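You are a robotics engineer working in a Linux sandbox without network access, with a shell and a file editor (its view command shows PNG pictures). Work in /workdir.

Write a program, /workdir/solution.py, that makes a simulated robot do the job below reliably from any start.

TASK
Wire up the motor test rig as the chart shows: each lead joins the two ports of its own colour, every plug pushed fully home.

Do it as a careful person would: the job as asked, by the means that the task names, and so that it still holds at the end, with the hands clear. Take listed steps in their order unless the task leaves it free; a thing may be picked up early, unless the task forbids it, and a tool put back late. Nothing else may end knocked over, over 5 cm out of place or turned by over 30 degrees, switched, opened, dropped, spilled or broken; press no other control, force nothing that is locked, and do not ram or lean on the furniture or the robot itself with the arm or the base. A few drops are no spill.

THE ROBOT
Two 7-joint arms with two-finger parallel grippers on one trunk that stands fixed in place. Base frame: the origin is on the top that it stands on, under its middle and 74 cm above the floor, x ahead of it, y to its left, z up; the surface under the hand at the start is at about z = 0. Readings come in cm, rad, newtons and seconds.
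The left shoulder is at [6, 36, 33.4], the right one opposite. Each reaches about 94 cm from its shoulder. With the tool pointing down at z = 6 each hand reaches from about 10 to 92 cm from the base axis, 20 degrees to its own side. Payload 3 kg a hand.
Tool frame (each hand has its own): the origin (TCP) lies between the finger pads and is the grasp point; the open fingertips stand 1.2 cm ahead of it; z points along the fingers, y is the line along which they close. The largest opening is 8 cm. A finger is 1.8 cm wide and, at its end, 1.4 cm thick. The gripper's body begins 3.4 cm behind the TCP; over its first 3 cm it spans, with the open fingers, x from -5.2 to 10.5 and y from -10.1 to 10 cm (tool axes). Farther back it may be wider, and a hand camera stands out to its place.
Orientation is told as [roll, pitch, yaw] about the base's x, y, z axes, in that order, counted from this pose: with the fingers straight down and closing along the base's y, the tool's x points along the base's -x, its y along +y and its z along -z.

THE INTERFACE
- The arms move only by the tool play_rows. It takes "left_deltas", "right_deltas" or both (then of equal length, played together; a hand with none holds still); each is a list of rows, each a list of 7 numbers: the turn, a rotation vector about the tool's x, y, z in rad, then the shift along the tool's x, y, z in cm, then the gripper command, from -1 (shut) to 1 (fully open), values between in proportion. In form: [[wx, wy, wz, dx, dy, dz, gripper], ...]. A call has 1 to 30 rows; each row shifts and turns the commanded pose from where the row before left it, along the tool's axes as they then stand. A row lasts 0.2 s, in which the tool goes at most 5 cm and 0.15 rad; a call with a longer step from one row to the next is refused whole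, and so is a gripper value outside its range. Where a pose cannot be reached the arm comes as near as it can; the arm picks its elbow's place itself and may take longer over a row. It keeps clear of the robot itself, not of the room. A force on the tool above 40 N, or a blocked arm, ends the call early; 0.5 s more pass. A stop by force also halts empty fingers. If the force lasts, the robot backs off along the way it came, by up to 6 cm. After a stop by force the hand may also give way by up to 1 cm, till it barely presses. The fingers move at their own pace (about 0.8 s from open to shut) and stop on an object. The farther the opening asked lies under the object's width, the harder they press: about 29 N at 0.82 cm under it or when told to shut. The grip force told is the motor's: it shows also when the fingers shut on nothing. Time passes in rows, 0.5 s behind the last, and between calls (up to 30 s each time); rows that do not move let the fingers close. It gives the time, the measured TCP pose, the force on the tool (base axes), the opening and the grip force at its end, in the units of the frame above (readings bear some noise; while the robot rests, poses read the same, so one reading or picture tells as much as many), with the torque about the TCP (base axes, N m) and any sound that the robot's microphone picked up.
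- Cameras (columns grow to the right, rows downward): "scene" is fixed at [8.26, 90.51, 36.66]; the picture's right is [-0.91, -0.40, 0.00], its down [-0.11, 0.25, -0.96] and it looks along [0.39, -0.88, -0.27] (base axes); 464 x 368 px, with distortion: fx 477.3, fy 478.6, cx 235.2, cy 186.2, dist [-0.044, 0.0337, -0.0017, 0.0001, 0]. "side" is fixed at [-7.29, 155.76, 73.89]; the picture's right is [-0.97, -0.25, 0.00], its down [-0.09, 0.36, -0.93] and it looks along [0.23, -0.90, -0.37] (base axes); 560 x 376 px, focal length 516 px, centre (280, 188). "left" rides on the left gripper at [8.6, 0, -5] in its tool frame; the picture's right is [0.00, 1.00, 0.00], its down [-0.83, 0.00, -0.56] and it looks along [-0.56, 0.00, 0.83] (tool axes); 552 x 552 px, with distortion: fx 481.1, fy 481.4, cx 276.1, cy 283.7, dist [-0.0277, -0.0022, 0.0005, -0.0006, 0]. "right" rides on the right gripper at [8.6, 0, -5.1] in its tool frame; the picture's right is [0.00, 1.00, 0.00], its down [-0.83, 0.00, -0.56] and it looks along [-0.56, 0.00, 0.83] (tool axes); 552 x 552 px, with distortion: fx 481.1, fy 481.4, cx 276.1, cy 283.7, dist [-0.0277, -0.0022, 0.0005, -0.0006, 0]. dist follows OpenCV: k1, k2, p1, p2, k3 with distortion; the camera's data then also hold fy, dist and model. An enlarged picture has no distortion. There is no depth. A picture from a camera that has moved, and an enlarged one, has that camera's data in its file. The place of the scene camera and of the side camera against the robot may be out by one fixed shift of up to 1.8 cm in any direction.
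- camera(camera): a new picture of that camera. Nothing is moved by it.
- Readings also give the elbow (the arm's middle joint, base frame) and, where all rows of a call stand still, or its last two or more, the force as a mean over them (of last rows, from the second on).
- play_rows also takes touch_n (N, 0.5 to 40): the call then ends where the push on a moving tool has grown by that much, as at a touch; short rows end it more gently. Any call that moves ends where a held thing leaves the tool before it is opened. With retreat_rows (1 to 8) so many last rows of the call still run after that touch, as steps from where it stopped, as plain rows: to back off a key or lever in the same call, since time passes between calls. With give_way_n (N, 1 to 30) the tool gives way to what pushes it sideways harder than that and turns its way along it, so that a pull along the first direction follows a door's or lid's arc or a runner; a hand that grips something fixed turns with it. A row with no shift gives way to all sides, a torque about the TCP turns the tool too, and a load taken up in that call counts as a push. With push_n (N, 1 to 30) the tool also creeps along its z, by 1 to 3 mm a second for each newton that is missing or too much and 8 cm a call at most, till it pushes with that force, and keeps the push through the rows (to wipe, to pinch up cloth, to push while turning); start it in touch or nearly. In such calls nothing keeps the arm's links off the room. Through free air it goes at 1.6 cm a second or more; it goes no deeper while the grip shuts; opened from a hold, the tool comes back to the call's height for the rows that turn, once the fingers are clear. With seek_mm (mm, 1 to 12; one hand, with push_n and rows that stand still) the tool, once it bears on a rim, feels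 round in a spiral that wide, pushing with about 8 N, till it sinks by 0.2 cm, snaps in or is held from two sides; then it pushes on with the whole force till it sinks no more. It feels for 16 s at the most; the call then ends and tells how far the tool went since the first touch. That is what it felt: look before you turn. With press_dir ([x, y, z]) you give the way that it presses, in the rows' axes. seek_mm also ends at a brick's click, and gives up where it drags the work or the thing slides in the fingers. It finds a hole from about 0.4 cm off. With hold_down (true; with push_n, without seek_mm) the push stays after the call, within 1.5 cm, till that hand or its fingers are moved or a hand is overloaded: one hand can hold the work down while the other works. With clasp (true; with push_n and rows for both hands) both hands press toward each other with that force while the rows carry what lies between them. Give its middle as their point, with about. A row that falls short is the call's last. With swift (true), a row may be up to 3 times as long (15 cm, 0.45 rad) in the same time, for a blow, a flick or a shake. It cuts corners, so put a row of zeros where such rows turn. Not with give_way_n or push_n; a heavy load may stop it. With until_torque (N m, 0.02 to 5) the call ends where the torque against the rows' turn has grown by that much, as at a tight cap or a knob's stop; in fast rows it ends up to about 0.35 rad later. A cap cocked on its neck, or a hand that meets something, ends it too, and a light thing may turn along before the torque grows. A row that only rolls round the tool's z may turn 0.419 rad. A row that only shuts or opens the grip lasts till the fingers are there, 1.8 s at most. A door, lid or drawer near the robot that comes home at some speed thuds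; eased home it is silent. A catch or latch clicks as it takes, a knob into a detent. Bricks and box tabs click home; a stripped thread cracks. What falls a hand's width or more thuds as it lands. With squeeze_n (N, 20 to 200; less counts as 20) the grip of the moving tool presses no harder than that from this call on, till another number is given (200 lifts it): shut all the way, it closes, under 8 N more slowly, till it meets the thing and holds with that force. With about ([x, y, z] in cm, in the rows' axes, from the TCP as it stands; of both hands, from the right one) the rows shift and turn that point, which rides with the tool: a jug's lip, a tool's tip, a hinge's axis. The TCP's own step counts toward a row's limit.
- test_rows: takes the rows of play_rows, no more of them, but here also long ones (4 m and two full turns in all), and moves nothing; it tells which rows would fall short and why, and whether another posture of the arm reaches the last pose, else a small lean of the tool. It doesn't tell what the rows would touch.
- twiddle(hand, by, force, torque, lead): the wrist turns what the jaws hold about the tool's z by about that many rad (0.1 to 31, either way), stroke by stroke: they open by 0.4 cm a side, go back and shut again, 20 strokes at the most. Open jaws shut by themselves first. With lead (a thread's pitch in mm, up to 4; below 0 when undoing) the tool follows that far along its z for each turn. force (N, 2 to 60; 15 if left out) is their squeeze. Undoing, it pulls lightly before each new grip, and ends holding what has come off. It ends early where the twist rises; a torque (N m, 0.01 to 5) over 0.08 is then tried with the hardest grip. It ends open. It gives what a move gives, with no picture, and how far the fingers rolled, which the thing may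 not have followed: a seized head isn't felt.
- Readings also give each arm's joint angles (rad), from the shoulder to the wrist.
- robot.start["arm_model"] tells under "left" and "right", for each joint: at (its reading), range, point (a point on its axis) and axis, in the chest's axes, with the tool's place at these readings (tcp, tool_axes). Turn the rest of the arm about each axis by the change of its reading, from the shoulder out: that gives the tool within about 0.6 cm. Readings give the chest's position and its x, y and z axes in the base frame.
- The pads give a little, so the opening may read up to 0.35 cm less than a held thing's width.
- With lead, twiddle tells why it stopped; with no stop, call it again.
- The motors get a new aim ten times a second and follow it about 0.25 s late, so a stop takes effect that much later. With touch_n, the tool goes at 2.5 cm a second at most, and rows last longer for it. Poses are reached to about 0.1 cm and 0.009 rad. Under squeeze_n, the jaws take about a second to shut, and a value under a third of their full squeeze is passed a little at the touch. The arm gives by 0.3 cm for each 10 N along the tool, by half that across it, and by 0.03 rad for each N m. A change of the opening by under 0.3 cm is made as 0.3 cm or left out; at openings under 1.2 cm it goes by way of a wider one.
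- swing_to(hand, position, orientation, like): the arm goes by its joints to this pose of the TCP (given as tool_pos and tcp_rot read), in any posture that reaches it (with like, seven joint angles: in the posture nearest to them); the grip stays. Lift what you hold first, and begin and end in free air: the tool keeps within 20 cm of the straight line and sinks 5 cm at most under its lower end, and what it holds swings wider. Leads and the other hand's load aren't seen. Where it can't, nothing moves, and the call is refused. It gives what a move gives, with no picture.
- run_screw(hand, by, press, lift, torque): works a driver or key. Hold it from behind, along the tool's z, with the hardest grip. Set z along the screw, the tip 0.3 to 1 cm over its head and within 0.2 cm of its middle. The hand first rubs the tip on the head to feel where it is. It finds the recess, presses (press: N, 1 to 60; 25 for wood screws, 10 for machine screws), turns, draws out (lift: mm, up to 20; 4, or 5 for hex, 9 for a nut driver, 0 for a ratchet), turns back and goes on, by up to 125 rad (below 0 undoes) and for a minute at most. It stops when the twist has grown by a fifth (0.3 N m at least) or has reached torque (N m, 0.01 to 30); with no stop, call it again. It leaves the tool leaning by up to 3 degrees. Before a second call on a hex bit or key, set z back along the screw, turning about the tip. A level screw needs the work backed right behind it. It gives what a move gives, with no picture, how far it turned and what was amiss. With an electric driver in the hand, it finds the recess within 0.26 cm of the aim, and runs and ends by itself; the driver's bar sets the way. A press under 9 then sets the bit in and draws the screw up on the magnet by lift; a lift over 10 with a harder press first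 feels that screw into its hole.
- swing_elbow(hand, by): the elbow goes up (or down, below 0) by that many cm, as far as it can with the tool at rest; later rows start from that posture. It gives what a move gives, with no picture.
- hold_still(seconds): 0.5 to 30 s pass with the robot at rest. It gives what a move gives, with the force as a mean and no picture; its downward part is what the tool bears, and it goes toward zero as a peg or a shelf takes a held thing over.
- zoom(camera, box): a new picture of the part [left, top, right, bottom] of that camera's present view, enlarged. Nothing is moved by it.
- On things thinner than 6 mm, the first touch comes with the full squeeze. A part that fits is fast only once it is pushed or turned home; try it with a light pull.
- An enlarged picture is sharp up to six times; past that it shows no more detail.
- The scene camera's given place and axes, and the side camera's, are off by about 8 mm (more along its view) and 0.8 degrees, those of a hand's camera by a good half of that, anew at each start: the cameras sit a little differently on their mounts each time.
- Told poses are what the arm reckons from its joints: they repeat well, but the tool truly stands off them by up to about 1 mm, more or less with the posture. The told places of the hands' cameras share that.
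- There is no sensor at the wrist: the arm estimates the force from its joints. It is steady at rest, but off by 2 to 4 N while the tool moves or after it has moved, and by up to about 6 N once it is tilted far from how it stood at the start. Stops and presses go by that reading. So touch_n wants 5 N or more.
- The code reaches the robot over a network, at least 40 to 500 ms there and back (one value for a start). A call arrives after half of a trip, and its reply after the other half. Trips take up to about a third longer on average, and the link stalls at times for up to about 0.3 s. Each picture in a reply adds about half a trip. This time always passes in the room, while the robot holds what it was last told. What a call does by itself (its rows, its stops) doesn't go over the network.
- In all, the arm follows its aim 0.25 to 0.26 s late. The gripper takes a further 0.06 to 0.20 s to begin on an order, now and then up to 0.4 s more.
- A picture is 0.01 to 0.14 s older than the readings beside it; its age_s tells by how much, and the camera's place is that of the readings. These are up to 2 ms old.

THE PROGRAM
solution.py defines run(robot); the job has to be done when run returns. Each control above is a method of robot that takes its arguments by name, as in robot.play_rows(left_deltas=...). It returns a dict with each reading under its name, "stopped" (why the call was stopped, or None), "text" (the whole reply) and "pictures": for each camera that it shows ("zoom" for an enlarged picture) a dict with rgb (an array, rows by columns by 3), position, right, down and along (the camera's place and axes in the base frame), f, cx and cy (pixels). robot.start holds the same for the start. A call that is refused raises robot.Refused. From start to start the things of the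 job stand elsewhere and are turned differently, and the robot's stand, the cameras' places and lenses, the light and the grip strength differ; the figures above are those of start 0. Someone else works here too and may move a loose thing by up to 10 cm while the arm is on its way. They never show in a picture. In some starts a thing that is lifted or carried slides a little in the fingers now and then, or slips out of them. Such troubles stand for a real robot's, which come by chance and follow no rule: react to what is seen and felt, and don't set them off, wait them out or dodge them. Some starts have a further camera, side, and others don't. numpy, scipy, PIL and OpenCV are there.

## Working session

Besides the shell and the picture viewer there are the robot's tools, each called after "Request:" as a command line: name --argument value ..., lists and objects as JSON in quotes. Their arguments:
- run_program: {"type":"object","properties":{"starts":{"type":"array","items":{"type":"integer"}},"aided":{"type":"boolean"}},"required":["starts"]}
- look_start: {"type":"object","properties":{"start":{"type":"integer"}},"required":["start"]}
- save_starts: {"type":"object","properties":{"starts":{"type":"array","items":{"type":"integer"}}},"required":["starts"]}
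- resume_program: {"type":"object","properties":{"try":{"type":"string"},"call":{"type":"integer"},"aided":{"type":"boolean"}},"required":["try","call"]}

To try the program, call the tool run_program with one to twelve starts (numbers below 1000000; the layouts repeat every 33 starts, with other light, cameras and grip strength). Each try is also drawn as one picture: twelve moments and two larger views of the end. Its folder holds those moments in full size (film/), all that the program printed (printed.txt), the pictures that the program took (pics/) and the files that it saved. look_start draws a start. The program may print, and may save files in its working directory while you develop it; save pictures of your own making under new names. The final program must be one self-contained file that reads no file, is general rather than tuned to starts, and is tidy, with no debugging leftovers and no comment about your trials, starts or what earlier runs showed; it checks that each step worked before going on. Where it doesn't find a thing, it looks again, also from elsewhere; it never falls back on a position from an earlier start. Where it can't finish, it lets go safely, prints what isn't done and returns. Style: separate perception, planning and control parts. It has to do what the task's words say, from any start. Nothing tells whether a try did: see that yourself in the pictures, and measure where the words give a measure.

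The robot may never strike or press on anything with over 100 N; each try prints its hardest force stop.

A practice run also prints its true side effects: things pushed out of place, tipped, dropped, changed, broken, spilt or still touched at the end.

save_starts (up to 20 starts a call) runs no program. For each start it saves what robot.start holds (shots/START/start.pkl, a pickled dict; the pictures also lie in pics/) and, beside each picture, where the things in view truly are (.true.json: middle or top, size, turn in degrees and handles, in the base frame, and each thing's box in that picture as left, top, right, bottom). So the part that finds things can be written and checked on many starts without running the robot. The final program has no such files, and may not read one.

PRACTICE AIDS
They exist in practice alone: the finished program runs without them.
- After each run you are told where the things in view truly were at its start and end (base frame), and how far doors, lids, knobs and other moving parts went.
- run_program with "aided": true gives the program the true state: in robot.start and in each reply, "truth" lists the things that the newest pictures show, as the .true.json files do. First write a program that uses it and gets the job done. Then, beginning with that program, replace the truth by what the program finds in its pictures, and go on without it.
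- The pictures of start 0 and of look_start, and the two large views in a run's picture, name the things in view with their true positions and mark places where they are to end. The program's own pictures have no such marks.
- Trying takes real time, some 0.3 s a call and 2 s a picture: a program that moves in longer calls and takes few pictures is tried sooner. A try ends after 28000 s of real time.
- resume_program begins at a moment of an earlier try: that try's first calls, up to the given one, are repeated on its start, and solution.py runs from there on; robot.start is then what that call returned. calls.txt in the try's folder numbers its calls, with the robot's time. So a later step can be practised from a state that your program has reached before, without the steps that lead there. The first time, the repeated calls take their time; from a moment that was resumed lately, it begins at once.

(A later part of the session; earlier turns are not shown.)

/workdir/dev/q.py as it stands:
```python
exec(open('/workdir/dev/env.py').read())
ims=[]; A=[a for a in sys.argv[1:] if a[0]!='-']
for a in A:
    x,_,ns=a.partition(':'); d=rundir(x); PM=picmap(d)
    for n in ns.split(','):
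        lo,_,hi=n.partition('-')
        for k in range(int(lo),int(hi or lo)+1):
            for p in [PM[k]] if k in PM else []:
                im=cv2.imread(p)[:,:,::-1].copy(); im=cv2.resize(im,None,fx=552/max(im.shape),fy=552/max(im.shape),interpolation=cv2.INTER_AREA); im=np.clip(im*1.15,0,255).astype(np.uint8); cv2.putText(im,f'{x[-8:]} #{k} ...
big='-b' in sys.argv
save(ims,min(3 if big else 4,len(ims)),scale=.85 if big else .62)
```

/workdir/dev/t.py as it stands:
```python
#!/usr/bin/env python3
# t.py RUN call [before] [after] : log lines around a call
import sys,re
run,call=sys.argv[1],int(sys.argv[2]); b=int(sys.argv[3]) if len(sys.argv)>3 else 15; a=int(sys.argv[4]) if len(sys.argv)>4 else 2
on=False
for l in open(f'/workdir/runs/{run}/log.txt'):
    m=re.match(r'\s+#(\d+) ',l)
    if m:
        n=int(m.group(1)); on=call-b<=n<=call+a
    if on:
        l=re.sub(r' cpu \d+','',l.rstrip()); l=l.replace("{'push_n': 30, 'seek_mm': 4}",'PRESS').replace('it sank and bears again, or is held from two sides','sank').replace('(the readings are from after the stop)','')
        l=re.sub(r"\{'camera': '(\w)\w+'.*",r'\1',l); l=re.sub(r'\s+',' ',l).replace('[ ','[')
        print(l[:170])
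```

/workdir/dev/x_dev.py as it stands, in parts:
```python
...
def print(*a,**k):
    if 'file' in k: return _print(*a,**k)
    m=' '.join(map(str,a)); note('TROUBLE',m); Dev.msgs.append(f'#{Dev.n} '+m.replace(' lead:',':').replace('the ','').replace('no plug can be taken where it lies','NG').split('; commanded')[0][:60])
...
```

View /workdir/dev/a.png

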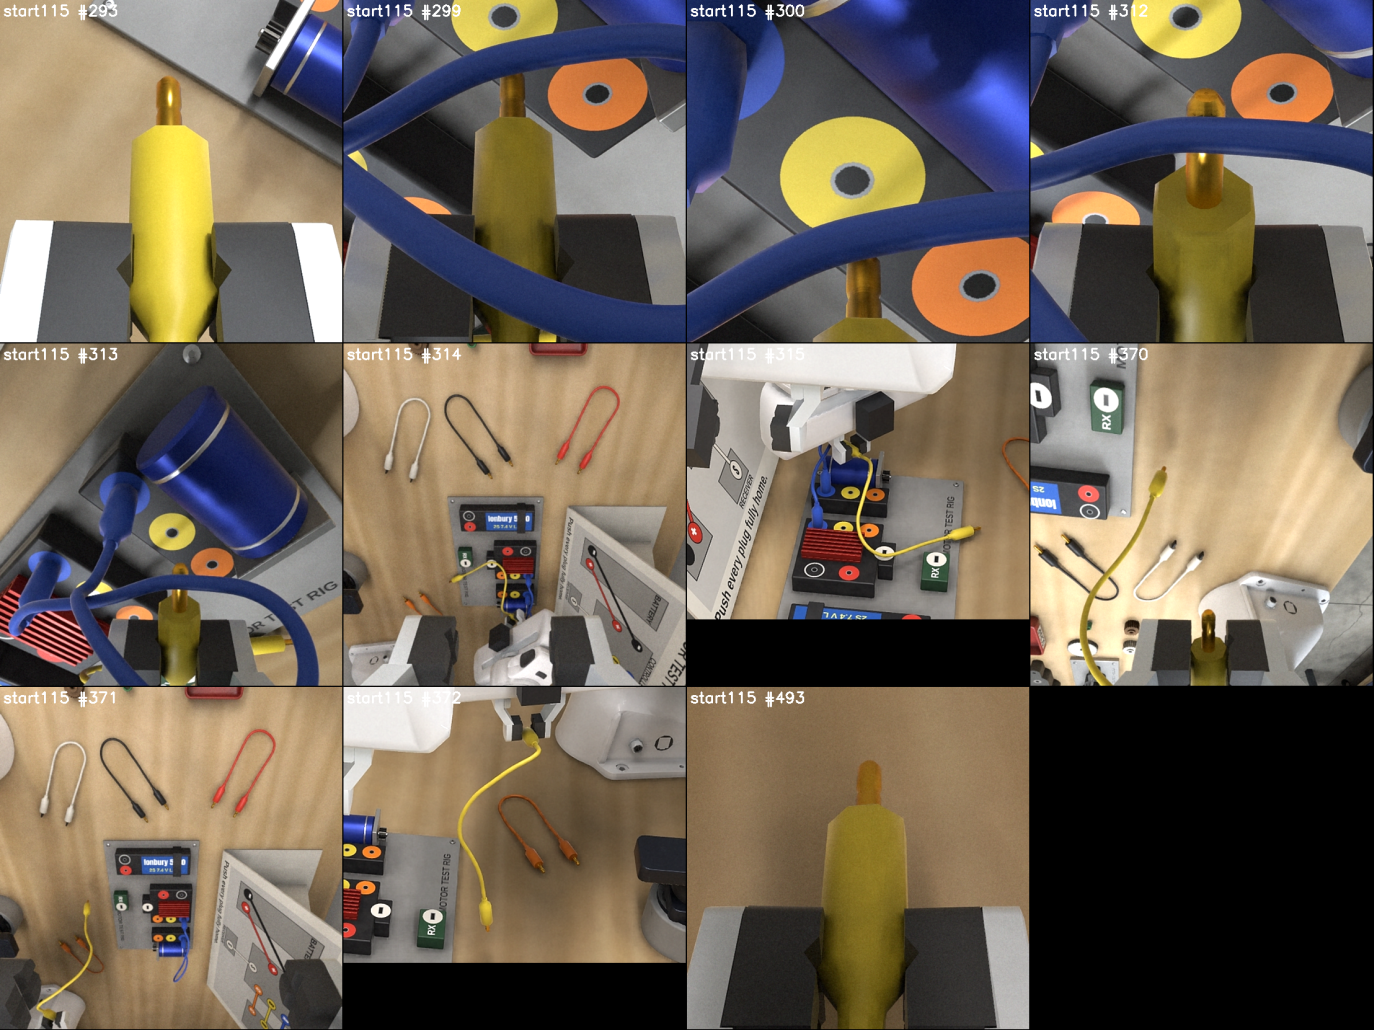

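```bash
cd /workdir && sed -n '700,842p' runs/089_start115/log.txt | grep -v "swin\|zoom\|camera" | cut -c1-150 | sed 's/  */ /g' | head -90
```

```text
TROUBLE blue lead: a plug is out of its port again
> connect blue>0 cpu 59
> pick_up blue>0 cpu 59
> choose_pick blue>0 cpu 59
 #537 t816 play r [ 37.03 -36.99 43.99] [ 0 0 90] w 8.0 F [ 0. -0. -2.] 
 fit 31 rest blue [46.6 -2.84 1.23] slope -41 moved [ 0.85 -0.2 -0.14] [-0.66 0.23] roll 3 fit 0.7 | err [ 0.3 -0.04 -0.37] 50
 no useful pick; picks: 0 state 3
> rearrange blue>0 . cpu 60
> unplug blue>3 cpu 61
> grasp_standing blue>3 cpu 61
 #546 t831 play l [37. 37.03 43.96] [ 0 0 -90] w 2.74 F [ 1. 1. -0.] 
 #549 t836 play l [40.58 0.38 7.97] [ 0 0 -15] w 1.76 F [0. 1. 3.] 
 #550 t839 play l [40.58 0.36 5.58] [ 0 0 -15] w 1.73 F [-2. 1. 2.] {'touch_n': 12} 
 #551 t840 play l [40.56 0.35 5.54] [ 0 0 -15] w 1.01 F [-2. 1. 2.] 
 #552 t842 play l [40.56 0.35 8. ] [ 0 0 -15] w 1.01 F [0. 1. 0.] heard: pop
 #553 t845 play l [45.31 -2.29 25.17] [ 0 0 -15] w 1.01 F [-0. 0. -0.] 
> plug_in left blue>3 cpu 61
> lay_down left blue>3 . cpu 61
 #559 t859 play l [40.7 0.31 10.41] [ 0 0 -151] w 1.01 F [-0. 0. 0.] 
 curl 205
> push_pin_home left blue>3 . False cpu 62
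 #560 t860 play l [40.54 0.39 9.58] [ 0 0 -150] w 1.01 F [-1. 0. -1.] 
> measure_hold left . cpu 62
 fit 32 hold blue tip [ 0.07 -0.05 4.25] tilt [1. 0.] abs 0 moved [ 0.02 -0.06 -0.08] [0.02 0.01] roll 0 fit 0.75
 disc [-0.03 0.02 0. ]
 #563 t862 play l [40.61 0.27 7.3 ] [ 0 -1 -150] w 1.01 F [-0. 1. 1.] 
 #564 t866 play l [40.55 0.3 6.02] [ 0 -2 -150] w 1.01 F [-0. 0. 1.] {'push_n': 10, 'seek_mm': 4} it sank and bears again, or is held from 
> twist_home left cpu 62
 #565 t868 play l [40.63 0.27 5.63] [ 0 -3 -150] w 1.01 F [-2. 2. 22.] {'push_n': 24, 'give_way_n': 2} 
 #566 t871 play l [40.67 0.32 5.58] [ 0 -3 -150] w 1.01 F [-0. 1. 25.] {'push_n': 25} heard: snap
> leave_plug left blue>3 cpu 62
 #567 t873 play l [40.66 0.32 5.58] [ 0 -3 -150] w 1.01 F [ 1. 1. 20.] {'push_n': 20, 'give_way_n': 2} 
 #568 t875 play l [40.64 0.36 5.6 ] [ 0 -3 -150] w 1.01 F [-0. -1. 7.] {'push_n': 5, 'give_way_n': 2} 
 #569 t877 play l [40.66 0.35 5.63] [ 0 -3 -150] w 1.7 F [ 0. 0. -0.] 
 #570 t879 play l [40.58 0.43 7.44] [ 0 -3 -150] w 1.7 F [ 1. -1. -2.] 
 port 3 [0.09 1.5 0.19] [np.float64(0.2)]
 #572 t880 play l [40.56 0.47 8.7 ] [ 0 -3 -150] w 1.72 F [-0. 1. -1.] 
 #573 t881 play l [40.57 0.47 8.69] [ 0 -3 -150] w 5.51 F [-0. 1. -1.] 
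 #574 t882 play l [41.92 1.21 9.7 ] [ 0 -3 -150] w 5.51 F [-0. 0. -1.] 
 #575 t889 play l [42.58 1.63 24.47] [ 0 -3 -150] w 5.51 F [ 1. 0. -2.] {'touch_n': 5} 
 #576 t890 play l [42.58 1.63 24.47] [ 0 -3 -150] w 6.01 F [ 1. 0. -2.] 
TROUBLE blue lead: no plug can be taken where it lies
> recover cpu 62
> set_down left cpu 62
> set_down right cpu 62
> check_ports cpu 62
> watch_ports . cpu 62
 #578 t893 play l [37.05 36.99 44.03] [ 0 0 -90] w 8.0 F [ 1. -0. -1.] 
 port 3 [0.35 1.5 0.14] [np.float64(0.2)]
 port 1 [0.03 1.5 0.23] [np.float64(0.0)]
 port 4 [0.01 1.5 0.18] [np.float64(0.0)]
 port 5 [ 0.77 -1.4 0.01] []
 port 3 [0.17 1.5 0.03] [np.float64(0.2)]
 port 3 [0.16 1.5 0.16] [np.float64(0.2)]
 port 3 [0.16 1.5 0.16] [np.float64(0.2)]
 port 3 [0.25 1.5 0.16] [np.float64(0.2)]
 port 3 [0.2 1.5 0.15] [np.float64(0.2)]
TROUBLE blue lead: a plug stands 0.20 cm high
> seat_again blue 3 . cpu 65
> grasp_standing blue>3 . cpu 65
 #613 t926 play r [ 36.99 -37.01 43.99] [ 0 0 90] w 2.73 F [-0. -1. -2.] 
 #616 t932 play r [40.66 0.18 8.15] [ 0 0 30] w 1.73 F [-2. 0. -0.] 
 #617 t934 play r [40.67 0.18 5.84] [ 0 0 29] w 1.72 F [-1. -0. -1.] {'touch_n': 12} 
 #618 t935 play r [40.66 0.22 5.86] [ 0 0 29] w 1.01 F [-2. 0. -1.] 
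 #619 t938 play r [40.77 0.33 5.74] [ 0 0 29] w 1.01 F [-2. -2. 24.] {'push_n': 24, 'give_way_n': 2} 
> leave_plug right blue>3 cpu 65
 #620 t940 play r [40.77 0.33 5.74] [ 0 0 29] w 1.01 F [-1. -1. 21.] {'push_n': 20, 'give_way_n': 2} 
 #621 t942 play r [40.74 0.33 5.76] [ 0 0 29] w 1.01 F [ 0. -1. 4.] {'push_n': 5, 'give_way_n': 2} 
 #622 t944 play r [40.76 0.33 5.78] [ 0 0 29] w 1.72 F [ 0. -1. -1.] 
 #623 t945 play r [40.62 0.25 7.66] [ 0 0 29] w 1.72 F [-1. -0. -2.] 
 port 3 [0.3 1.5 0.17] [np.float64(0.2)]
 #625 t946 play r [40.62 0.27 8.74] [ 0 0 29] w 1.72 F [-2. 1. -1.] 
 #626 t947 play r [40.62 0.27 8.74] [ 0 0 29] w 5.51 F [-2. 0. -1.] 
 #627 t949 play r [43.24 1.72 9.73] [ 0 0 29] w 5.51 F [-1. 0. -1.] 
 #628 t955 play r [43.21 1.83 24.73] [ 0 0 29] w 5.51 F [-2. -1. -2.] {'touch_n': 5} 
 #629 t956 play r [43.22 1.83 24.71] [ 0 0 29] w 6.01 F [-2. -1. -2.] 
TROUBLE blue lead: the plug does not look home
> recover cpu 65
> set_down left cpu 65
```

```bash
cd /workdir && python3 dev/q.py 089_start115:578-632,826-828 && python3 -c "
from PIL import Image; print(Image.open('dev/a.png').size)"
```

```text
(1374, 2061)
```

View /workdir/dev/a.png

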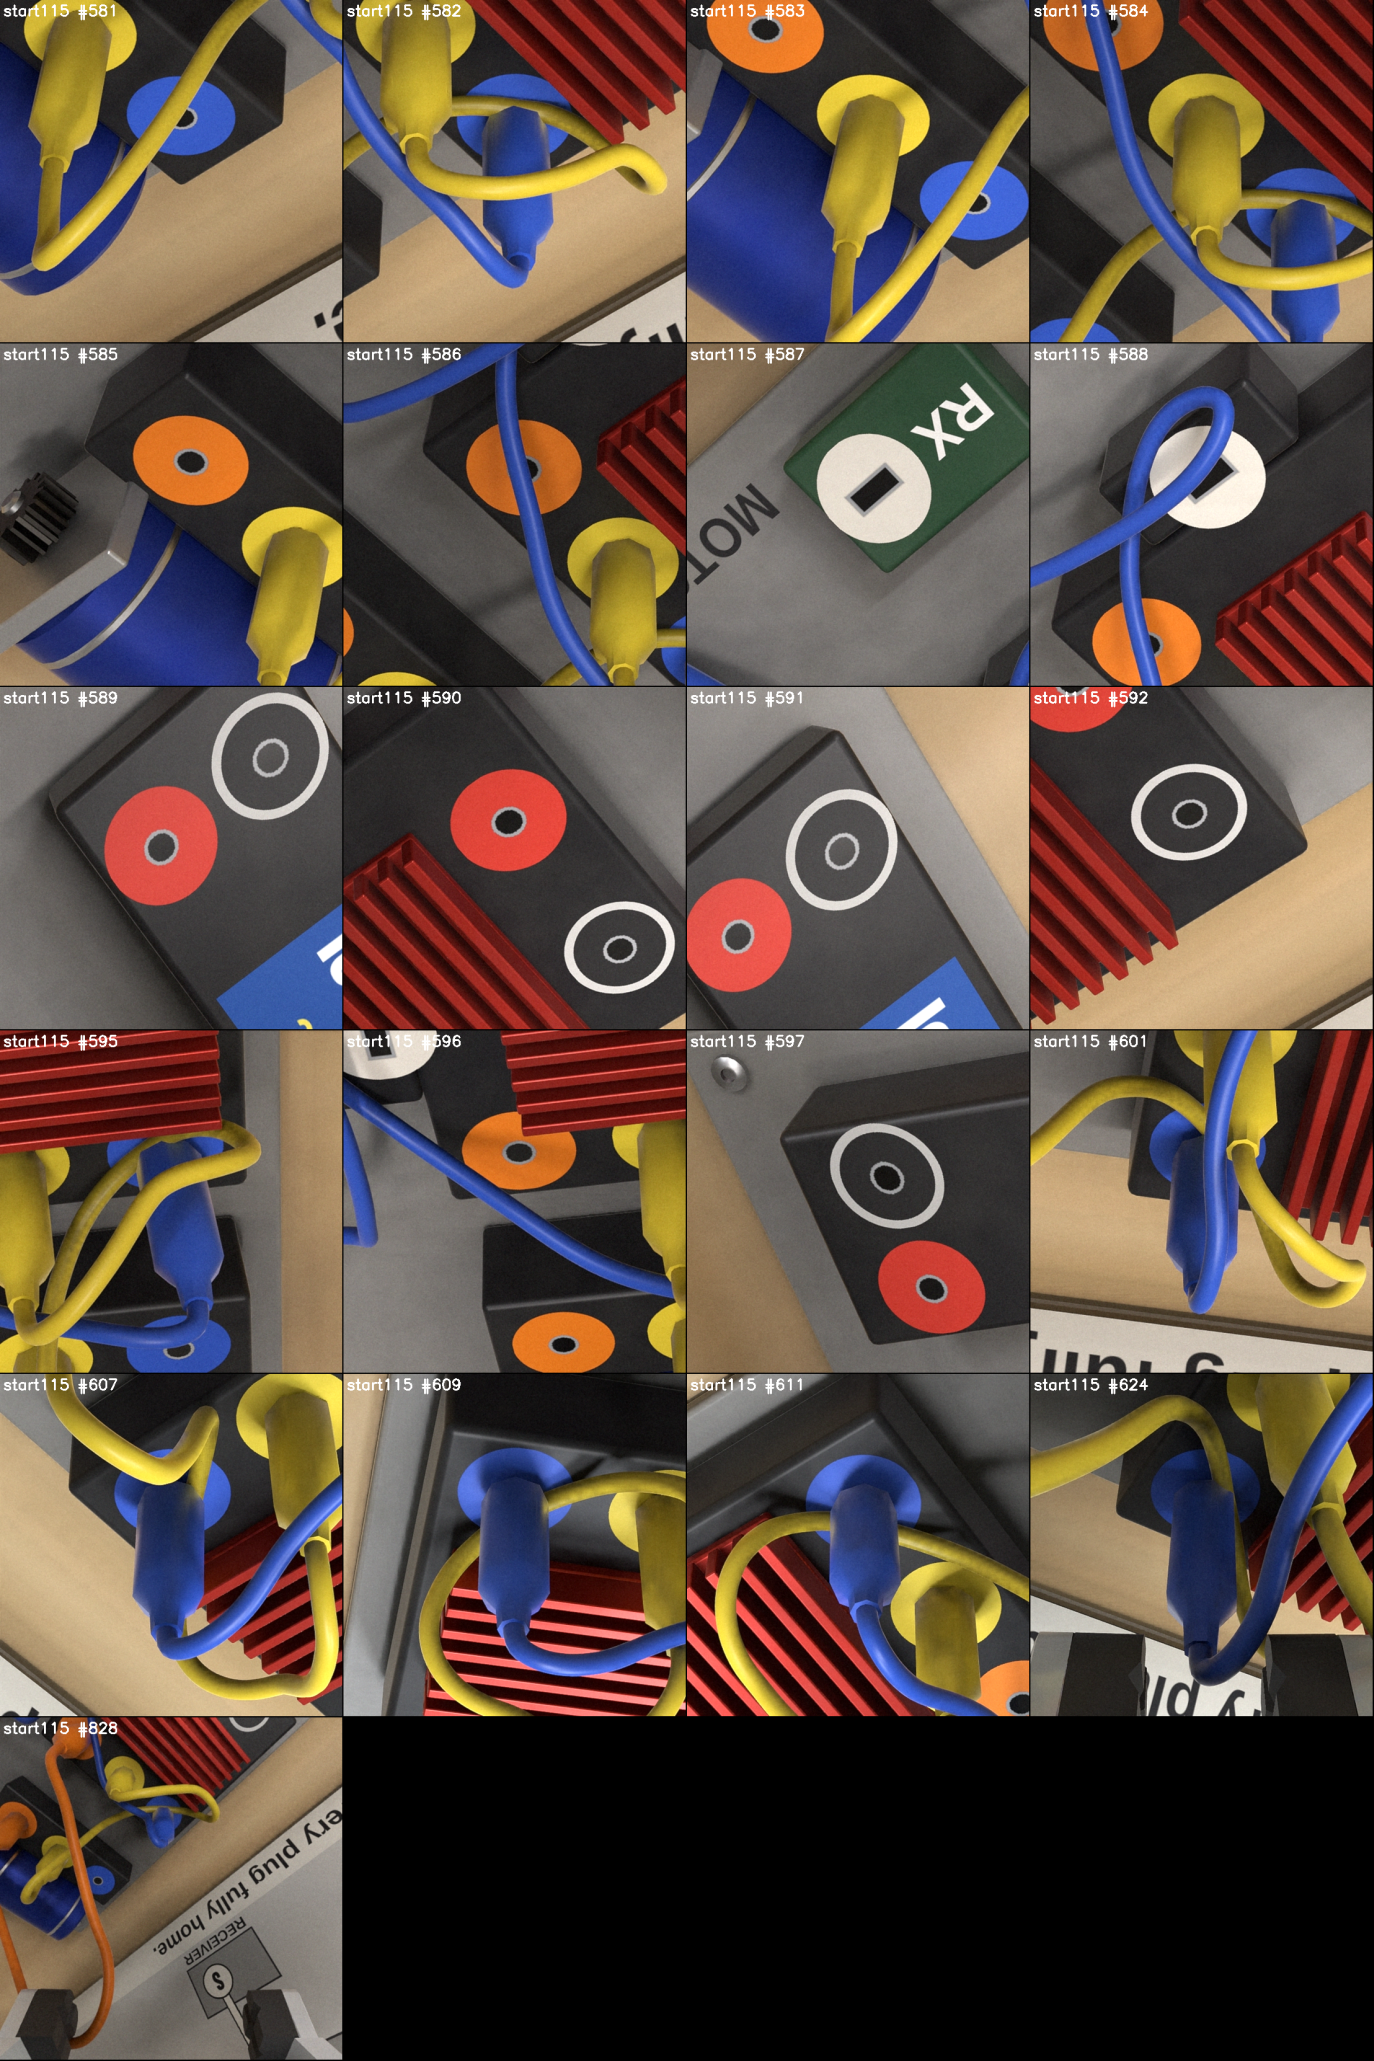

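```bash
cd /workdir && python3 dev/t.py 089_start119 725 12 2 | cut -c1-140; echo; grep -n "^> \(connect\|rearrange\|unplug\|pinch_up\|lay_down\|push_blade\|leave_plug\|seat_again\)\|TROUBLE\|fit .* \(rest\|near\)\|set down at\|pop" runs/089_start119/log.txt | sed -n '/^10[0-9][0-9]:/,$p' | sed 's/ cpu.*//; s/  */ /g; s/moved.*fit/fit/' | cut -c1-120 | head -120
```

```text
 #713 t1506 play l [24.86 4.82 12.7 ] [47 49 73] w 3.98 F [1. -2. 0.]
 #714 t1508 play l [23.74 4.41 12.1 ] [47 49 73] w 3.98 F [-0. -1. -0.] {'touch_n': 12}
 #715 t1510 play l [23.73 4.44 12.1 ] [47 49 73] w 1.06 F [-0. 0. -0.]
 #716 t1511 play r [20.85 3.42 11.49] [2 -15 19] w 3.04 F [1. -1. 0.]
 #717 t1514 play r [19.58 2.82 16.28] [2 -15 19] w 3.04 F [2. -1. -1.] {'touch_n': 10}
 #718 t1516 swin r [20.09 1.6 17.25] [-4 -13 24] w 3.04 F [-0. -0. -1.]
 #719 t1517 swin r [20.43 0.44 18.19] [-8 -9 28] w 3.04 F [0. -1. -1.]
 #720 t1518 swin r [21.12 -1.42 19.49] [-11 -1 34] w 3.04 F [2. 0. -0.]
 #721 t1521 swin r [26.72 -15.65 29.83] [9 36 76] w 3.04 F [2. 1. -1.]
 #722 t1524 swin r [36.96 -37.03 44.03] [0 0 90] w 3.04 F [0. -1. -0.]
> measure_hold left
 #723 zoom l
 fit 57 hold red tip [-0.02 -0.02 4.3 ] tilt [0. -0.] abs 0 moved [-0.03 -0. -0.02] [0. -0.01] roll 0 fit 0.85
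> plug_in left red>7
 #724 t1527 swin l [24.07 6.3 12.56] [45 36 77] w 1.06 F [-1. -4. -6.]
 #725 t1530 swin l [31.27 6.92 10.57] [0 0 45] w 1.06 F [-1. 0. -1.] heard: pop
> push_pin_home left red>7 . False
 #726 t1531 play l [31.26 6.93 9.44] [0 0 45] w 1.06 F [0. -0. -0.]
> measure_hold left .
 #727 zoom l
 fit 58 hold red tip [0.02 0.08 4.35] tilt [1. 0.] abs 0 moved [0.01 0.06 0.05] [0.01 0.01] roll 0 fit 0.78

1028:TROUBLE white lead: a plug is out of its port again
1029:> connect white>9
1039: fit 59 rest white [27.57 7.02 2.53] slope -56 fit 0.81
1043: fit 60 rest white [32.45 9.31 1.1 ] slope 0 fit 0.35
1044:> rearrange white>9 .
1045:> pinch_up white>9 . .
1066: set down at [21.53 -0.07 6.74]
1069:TROUBLE white lead: no plug can be taken where it lies
1113:> connect white>9
1124: fit 61 rest white [19.38 -1.65 1.27] slope -28 fit 0.79
1131: fit 62 near white [19.35 -1.66 1.26] slope -29 fit [0.7]
1162:> push_blade_home left white>9 .
1323:TROUBLE white lead: the plug did not snap in
1343: set down at [ 22.72 -10.82 5.74]
1410:> connect white>9
1423:> rearrange white>9 .
1424:> unplug white>8
1434: #1078 t2183 play r [27.95 3.58 7.45] [ 0 0 15] w 1.06 F [ 1. -0. 1.] heard: pop
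1437:> lay_down right white>8 .
1442:> push_blade_home right white>8 .
1603:TROUBLE white lead: the plug did not snap in
1624: set down at [ 41.74 -22.8 11.13]
1664:> connect black>11
1676: fit 90 rest black [31.54 24.38 0.51] slope 0 fit 0.79 | err [ 0.14 0.08 -0.09] 90
1681: fit 91 near black [31.51 24.35 0.51] slope 0 fit [0.92] | err [ 0.11 0.05 -0.09] 90
1706:> lay_down right black>11 .
1725:> leave_plug right black>11
1738:TROUBLE black lead: the plug does not look home
1779:> connect black>6
1790: fit 95 rest black [11.28 11.01 0.51] slope 0 fit 0.76 | err [ 0.08 0.01 -0.09] 90
1792:> rearrange black>6 .
1793:> pinch_up black>6 . .
1815: set down at [29.49 27.47 3.5 ]
1819:TROUBLE black lead: no plug can be taken where it lies
1865:> connect black>6
1876: fit 96 rest black [31.65 29.34 0.54] slope -1 fit 0.87 | err [ 0.15 0.04 -0.06] 90
1882: fit 97 near black [31.65 29.32 0.54] slope -1 fit [0.86] | err [ 0.15 0.02 -0.06] 90
1942:> leave_plug right black>6
2053:> connect white>9
2063: fit 101 rest white [ 38.31 -26.13 0.61] slope -2 fit 0.88
2068: fit 102 near white [ 38.15 -26.1 0.62] slope -3 fit [0.62]
2091:> lay_down left white>9 .
2097:> push_blade_home left white>9 .
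2158:> leave_plug left white>9
2171:> connect white>8
2183: fit 110 rest white [18.51 1.6 0.65] slope 3 fit 0.77
2185:> rearrange white>8 .
2186:> pinch_up white>8 . .
2210: set down at [17.4 -2.33 3.5 ]
2213:TROUBLE white lead: no plug can be taken where it lies
2270:> connect white>8
2281: fit 111 rest white [32.54 9.39 1.09] slope 0 fit 0.44
2285: fit 112 rest white [19.39 -0.12 0.65] slope 1 fit 0.57
2293: fit 113 rest white [19.18 0.12 0.75] slope 17 fit 0.62
2303: fit 114 near white [18.99 0.1 0.72] slope 17 fit [0.15]
2304:TROUBLE white lead: the plug is not where it was seen
2371:> connect white>8
2383: fit 115 rest white [18.52 1.99 0.59] slope 0 fit 0.81
2389: fit 116 near white [18.51 1.74 0.59] slope 0 fit [0.58]
2393:TROUBLE white lead: the grasp missed
2448:> connect white>8
2458: fit 117 rest white [36.97 9.35 1.34] slope -8 fit 0.34
2468:> rearrange white>8 .
2469:> unplug white>9
2479: #1821 t3575 play r [22.43 3.22 7.02] [ 0 0 60] w 1.08 F [ 1. -3. -0.] heard: pop
2482:> lay_down right white>9 .
2487:> push_blade_home right white>9 .
2510:> leave_plug right white>9
2524:TROUBLE white lead: no loose plug was found
2666:> connect white>8
2677: fit 119 rest white [18.2 1.6 0.69] slope 0 fit 0.85
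2679:> rearrange white>8 .
2680:> pinch_up white>8 . .
2687:TROUBLE white lead: the grasp missed
2762:> connect white>8
2771: fit 120 rest white [18.53 1.78 0.63] slope 0 fit 0.9
2773:> rearrange white>8 .
2774:> pinch_up white>8 . .
2781:TROUBLE white lead: the grasp missed
2853:> connect white>8
2864: fit 121 rest white [18.79 1.91 0.63] slope 0 fit 0.89
2868: fit 122 rest white [37.01 9.42 1.33] slope -9 fit 0.35
2869:> rearrange white>8 .
2870:> pinch_up white>8 . .
2878:TROUBLE white lead: the grasp missed
2949:> connect white>8
2960: fit 123 rest white [18.77 1.88 0.64] slope 0 fit 0.88
2964: fit 124 rest white [36.9 9.4 1.12] slope 0 fit 0.33
2965:> rearrange white>8 .
2966:> unplug white>9
2974: #2130 t4080 play r [22.42 3.18 6.87] [ 0 0 105] w 1.06 F [ 1. -2. -2.] heard: pop
2977:> lay_down right white>9 .
2982:> push_blade_home right white>9 .
3084:> leave_plug right white>9
3097:TROUBLE white lead: no plug can be taken where it lies
3162:> connect white>8
3173: fit 132 rest white [20.41 -0.1 1.09] slope 0 fit 0.74
3179: fit 133 near white [20.51 0.04 1.09] slope 0 fit [0.88]
3183:TROUBLE white lead: the grasp missed
3353:> connect white>8
3363: fit 134 rest white [20.3 2.18 1.11] slope 0 fit 0.73
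3365:> rearrange white>8 .
3366:> unplug white>9
3375: #2395 t4527 play r [22.42 3.24 7.03] [0 0 0] w 1.1 F [-0. -2. -1.] heard: pop
3378:> lay_down right white>9 .
3383:> push_blade_home right white>9 .
3410:> leave_plug right white>9
3425:TROUBLE white lead: no plug can be taken where it lies
3487:> connect white>8
3501: fit 136 rest white [23.01 -0.35 1.39] slope -19 fit 0.72
3508: fit 137 near white [22.96 -0.37 1.37] slope -19 fit [0.65]
3512:TROUBLE white lead: the grasp missed
3589:> connect white>8
3599: fit 138 rest white [22.55 -1.13 1.09] slope 0 fit 0.84
3605: fit 139 rest white [22.71 -0.69 1.1 ] slope 0 fit 0.61
3607:> rearrange white>8 .
3608:> pinch_up white>8 . .
3619: #2557 t4816 swin r [16.37 13.81 7.67] [0 0 0] w 1.03 F [ 2. -3. 1.] heard: pop
3627: set down at [15.7 15.02 3.5 ]
3632:TROUBLE white lead: no plug can be taken where it lies
```

```bash
cd /workdir && sed -n '2371,2394p;2666,2688p;3162,3184p' runs/089_start119/log.txt | sed 's/ cpu.*//; s/  */ /g' | cut -c1-140 | grep -v swin; python3 dev/q.py 089_start119:1745-1766,1935-1949,2325-2340
```

```text
> connect white>8
> pick_up white>8
> choose_pick white>8
 #1749 camera {'camera': 'left'}
 #1750 zoom {'camera': 'left', 'box': [233, 200, 374, 342]}
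 #1751 zoom {'camera': 'left', 'box': [330, 390, 473, 532]}
 #1755 zoom {'camera': 'left', 'box': [181, 200, 367, 385]}
 fit 115 rest white [18.52 1.99 0.59] slope 0 moved [-0.01 0.02 0.19] [ 0. -0.01] roll 0 fit 0.81
 #1756 t3459 play l [24.37 1.24 17.14] [ 0 0 171] w 3.5 F [ 1. 2. -0.] 
 #1760 zoom {'camera': 'left', 'box': [166, 231, 381, 446]}
 fit 116 near white [18.51 1.74 0.59] slope 0 moved [-0.01 0.08 0.24] [-0.01 -0.14] roll 0 fit [0.58]
 #1761 t3467 play l [18.93 0.11 3.04] [ -8 -6 115] w 2.0 F [-1. 1. 0.] 
 #1762 t3469 play l [19.04 0.14 1.89] [ -8 -6 115] w 1.98 F [-2. -1. 7.] {'touch_n': 12} 
 #1763 t3471 play l [19.1 0.18 1.91] [ -8 -6 116] w 0.0 F [1. 2. 6.] 
TROUBLE white lead: the grasp missed
 SNAP recover
> connect white>8
> pick_up white>8
> choose_pick white>8
 #1935 camera {'camera': 'right'}
 #1936 zoom {'camera': 'right', 'box': [345, 123, 483, 262]}
 #1940 zoom {'camera': 'right', 'box': [181, 197, 363, 379]}
 fit 119 rest white [18.2 1.6 0.69] slope 0 moved [0.1 0.09 0.05] [-0.01 0.01] roll 0 fit 0.85
 no useful pick; picks: 0 state 4
> rearrange white>8 .
> pinch_up white>8 . .
 #1941 t3760 play r [19.36 7.52 17.17] [ 0 0 -102] w 3.54 F [ 0. -2. 1.] 
 #1944 t3767 play r [14.61 2.42 2.7 ] [ 0 0 168] w 3.15 F [ 0. -2. 0.] 
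 #1945 t3770 play r [14.59 2.29 1.26] [ 0 0 167] w 3.15 F [-0. -3. 1.] {'touch_n': 12} 
 #1946 t3771 play r [14.59 2.3 1.28] [ 0 0 167] w 0.0 F [-0. -3. 1.] 
TROUBLE white lead: the grasp missed
 SNAP recover
> connect white>8
> pick_up white>8
> choose_pick white>8
 #2267 camera {'camera': 'right'}
 #2268 zoom {'camera': 'right', 'box': [310, 121, 451, 262]}
 #2269 zoom {'camera': 'right', 'box': [325, 123, 466, 264]}
 #2272 zoom {'camera': 'right', 'box': [180, 197, 362, 379]}
 fit 132 rest white [20.41 -0.1 1.09] slope 0 moved [-0.01 -0.1 -0.34] [-0. 0.04] roll 0 fit 0.74
 #2274 t4341 play l [37.04 36.99 44.03] [ 0 0 -90] w 3.54 F [ 0. 1. -0.] 
 #2277 zoom {'camera': 'left', 'box': [154, 156, 396, 397]}
 fit 133 near white [20.51 0.04 1.09] slope 0 moved [-0. -0.08 -0.15] [-0. 0.] roll 0 fit [0.88]
 #2278 t4349 play l [19.99 -1.67 3.08] [ 8 12 -96] w 2.05 F [-2. 2. -1.] 
 #2279 t4351 play l [20.2 -1.55 1.89] [ 8 12 -96] w 2.02 F [-1. 3. 3.] {'touch_n': 12} 
 #2280 t4353 play l [20.23 -1.56 1.99] [ 8 12 -96] w 0.23 F [-3. 4. 6.] 
TROUBLE white lead: the grasp missed
 SNAP recover
```

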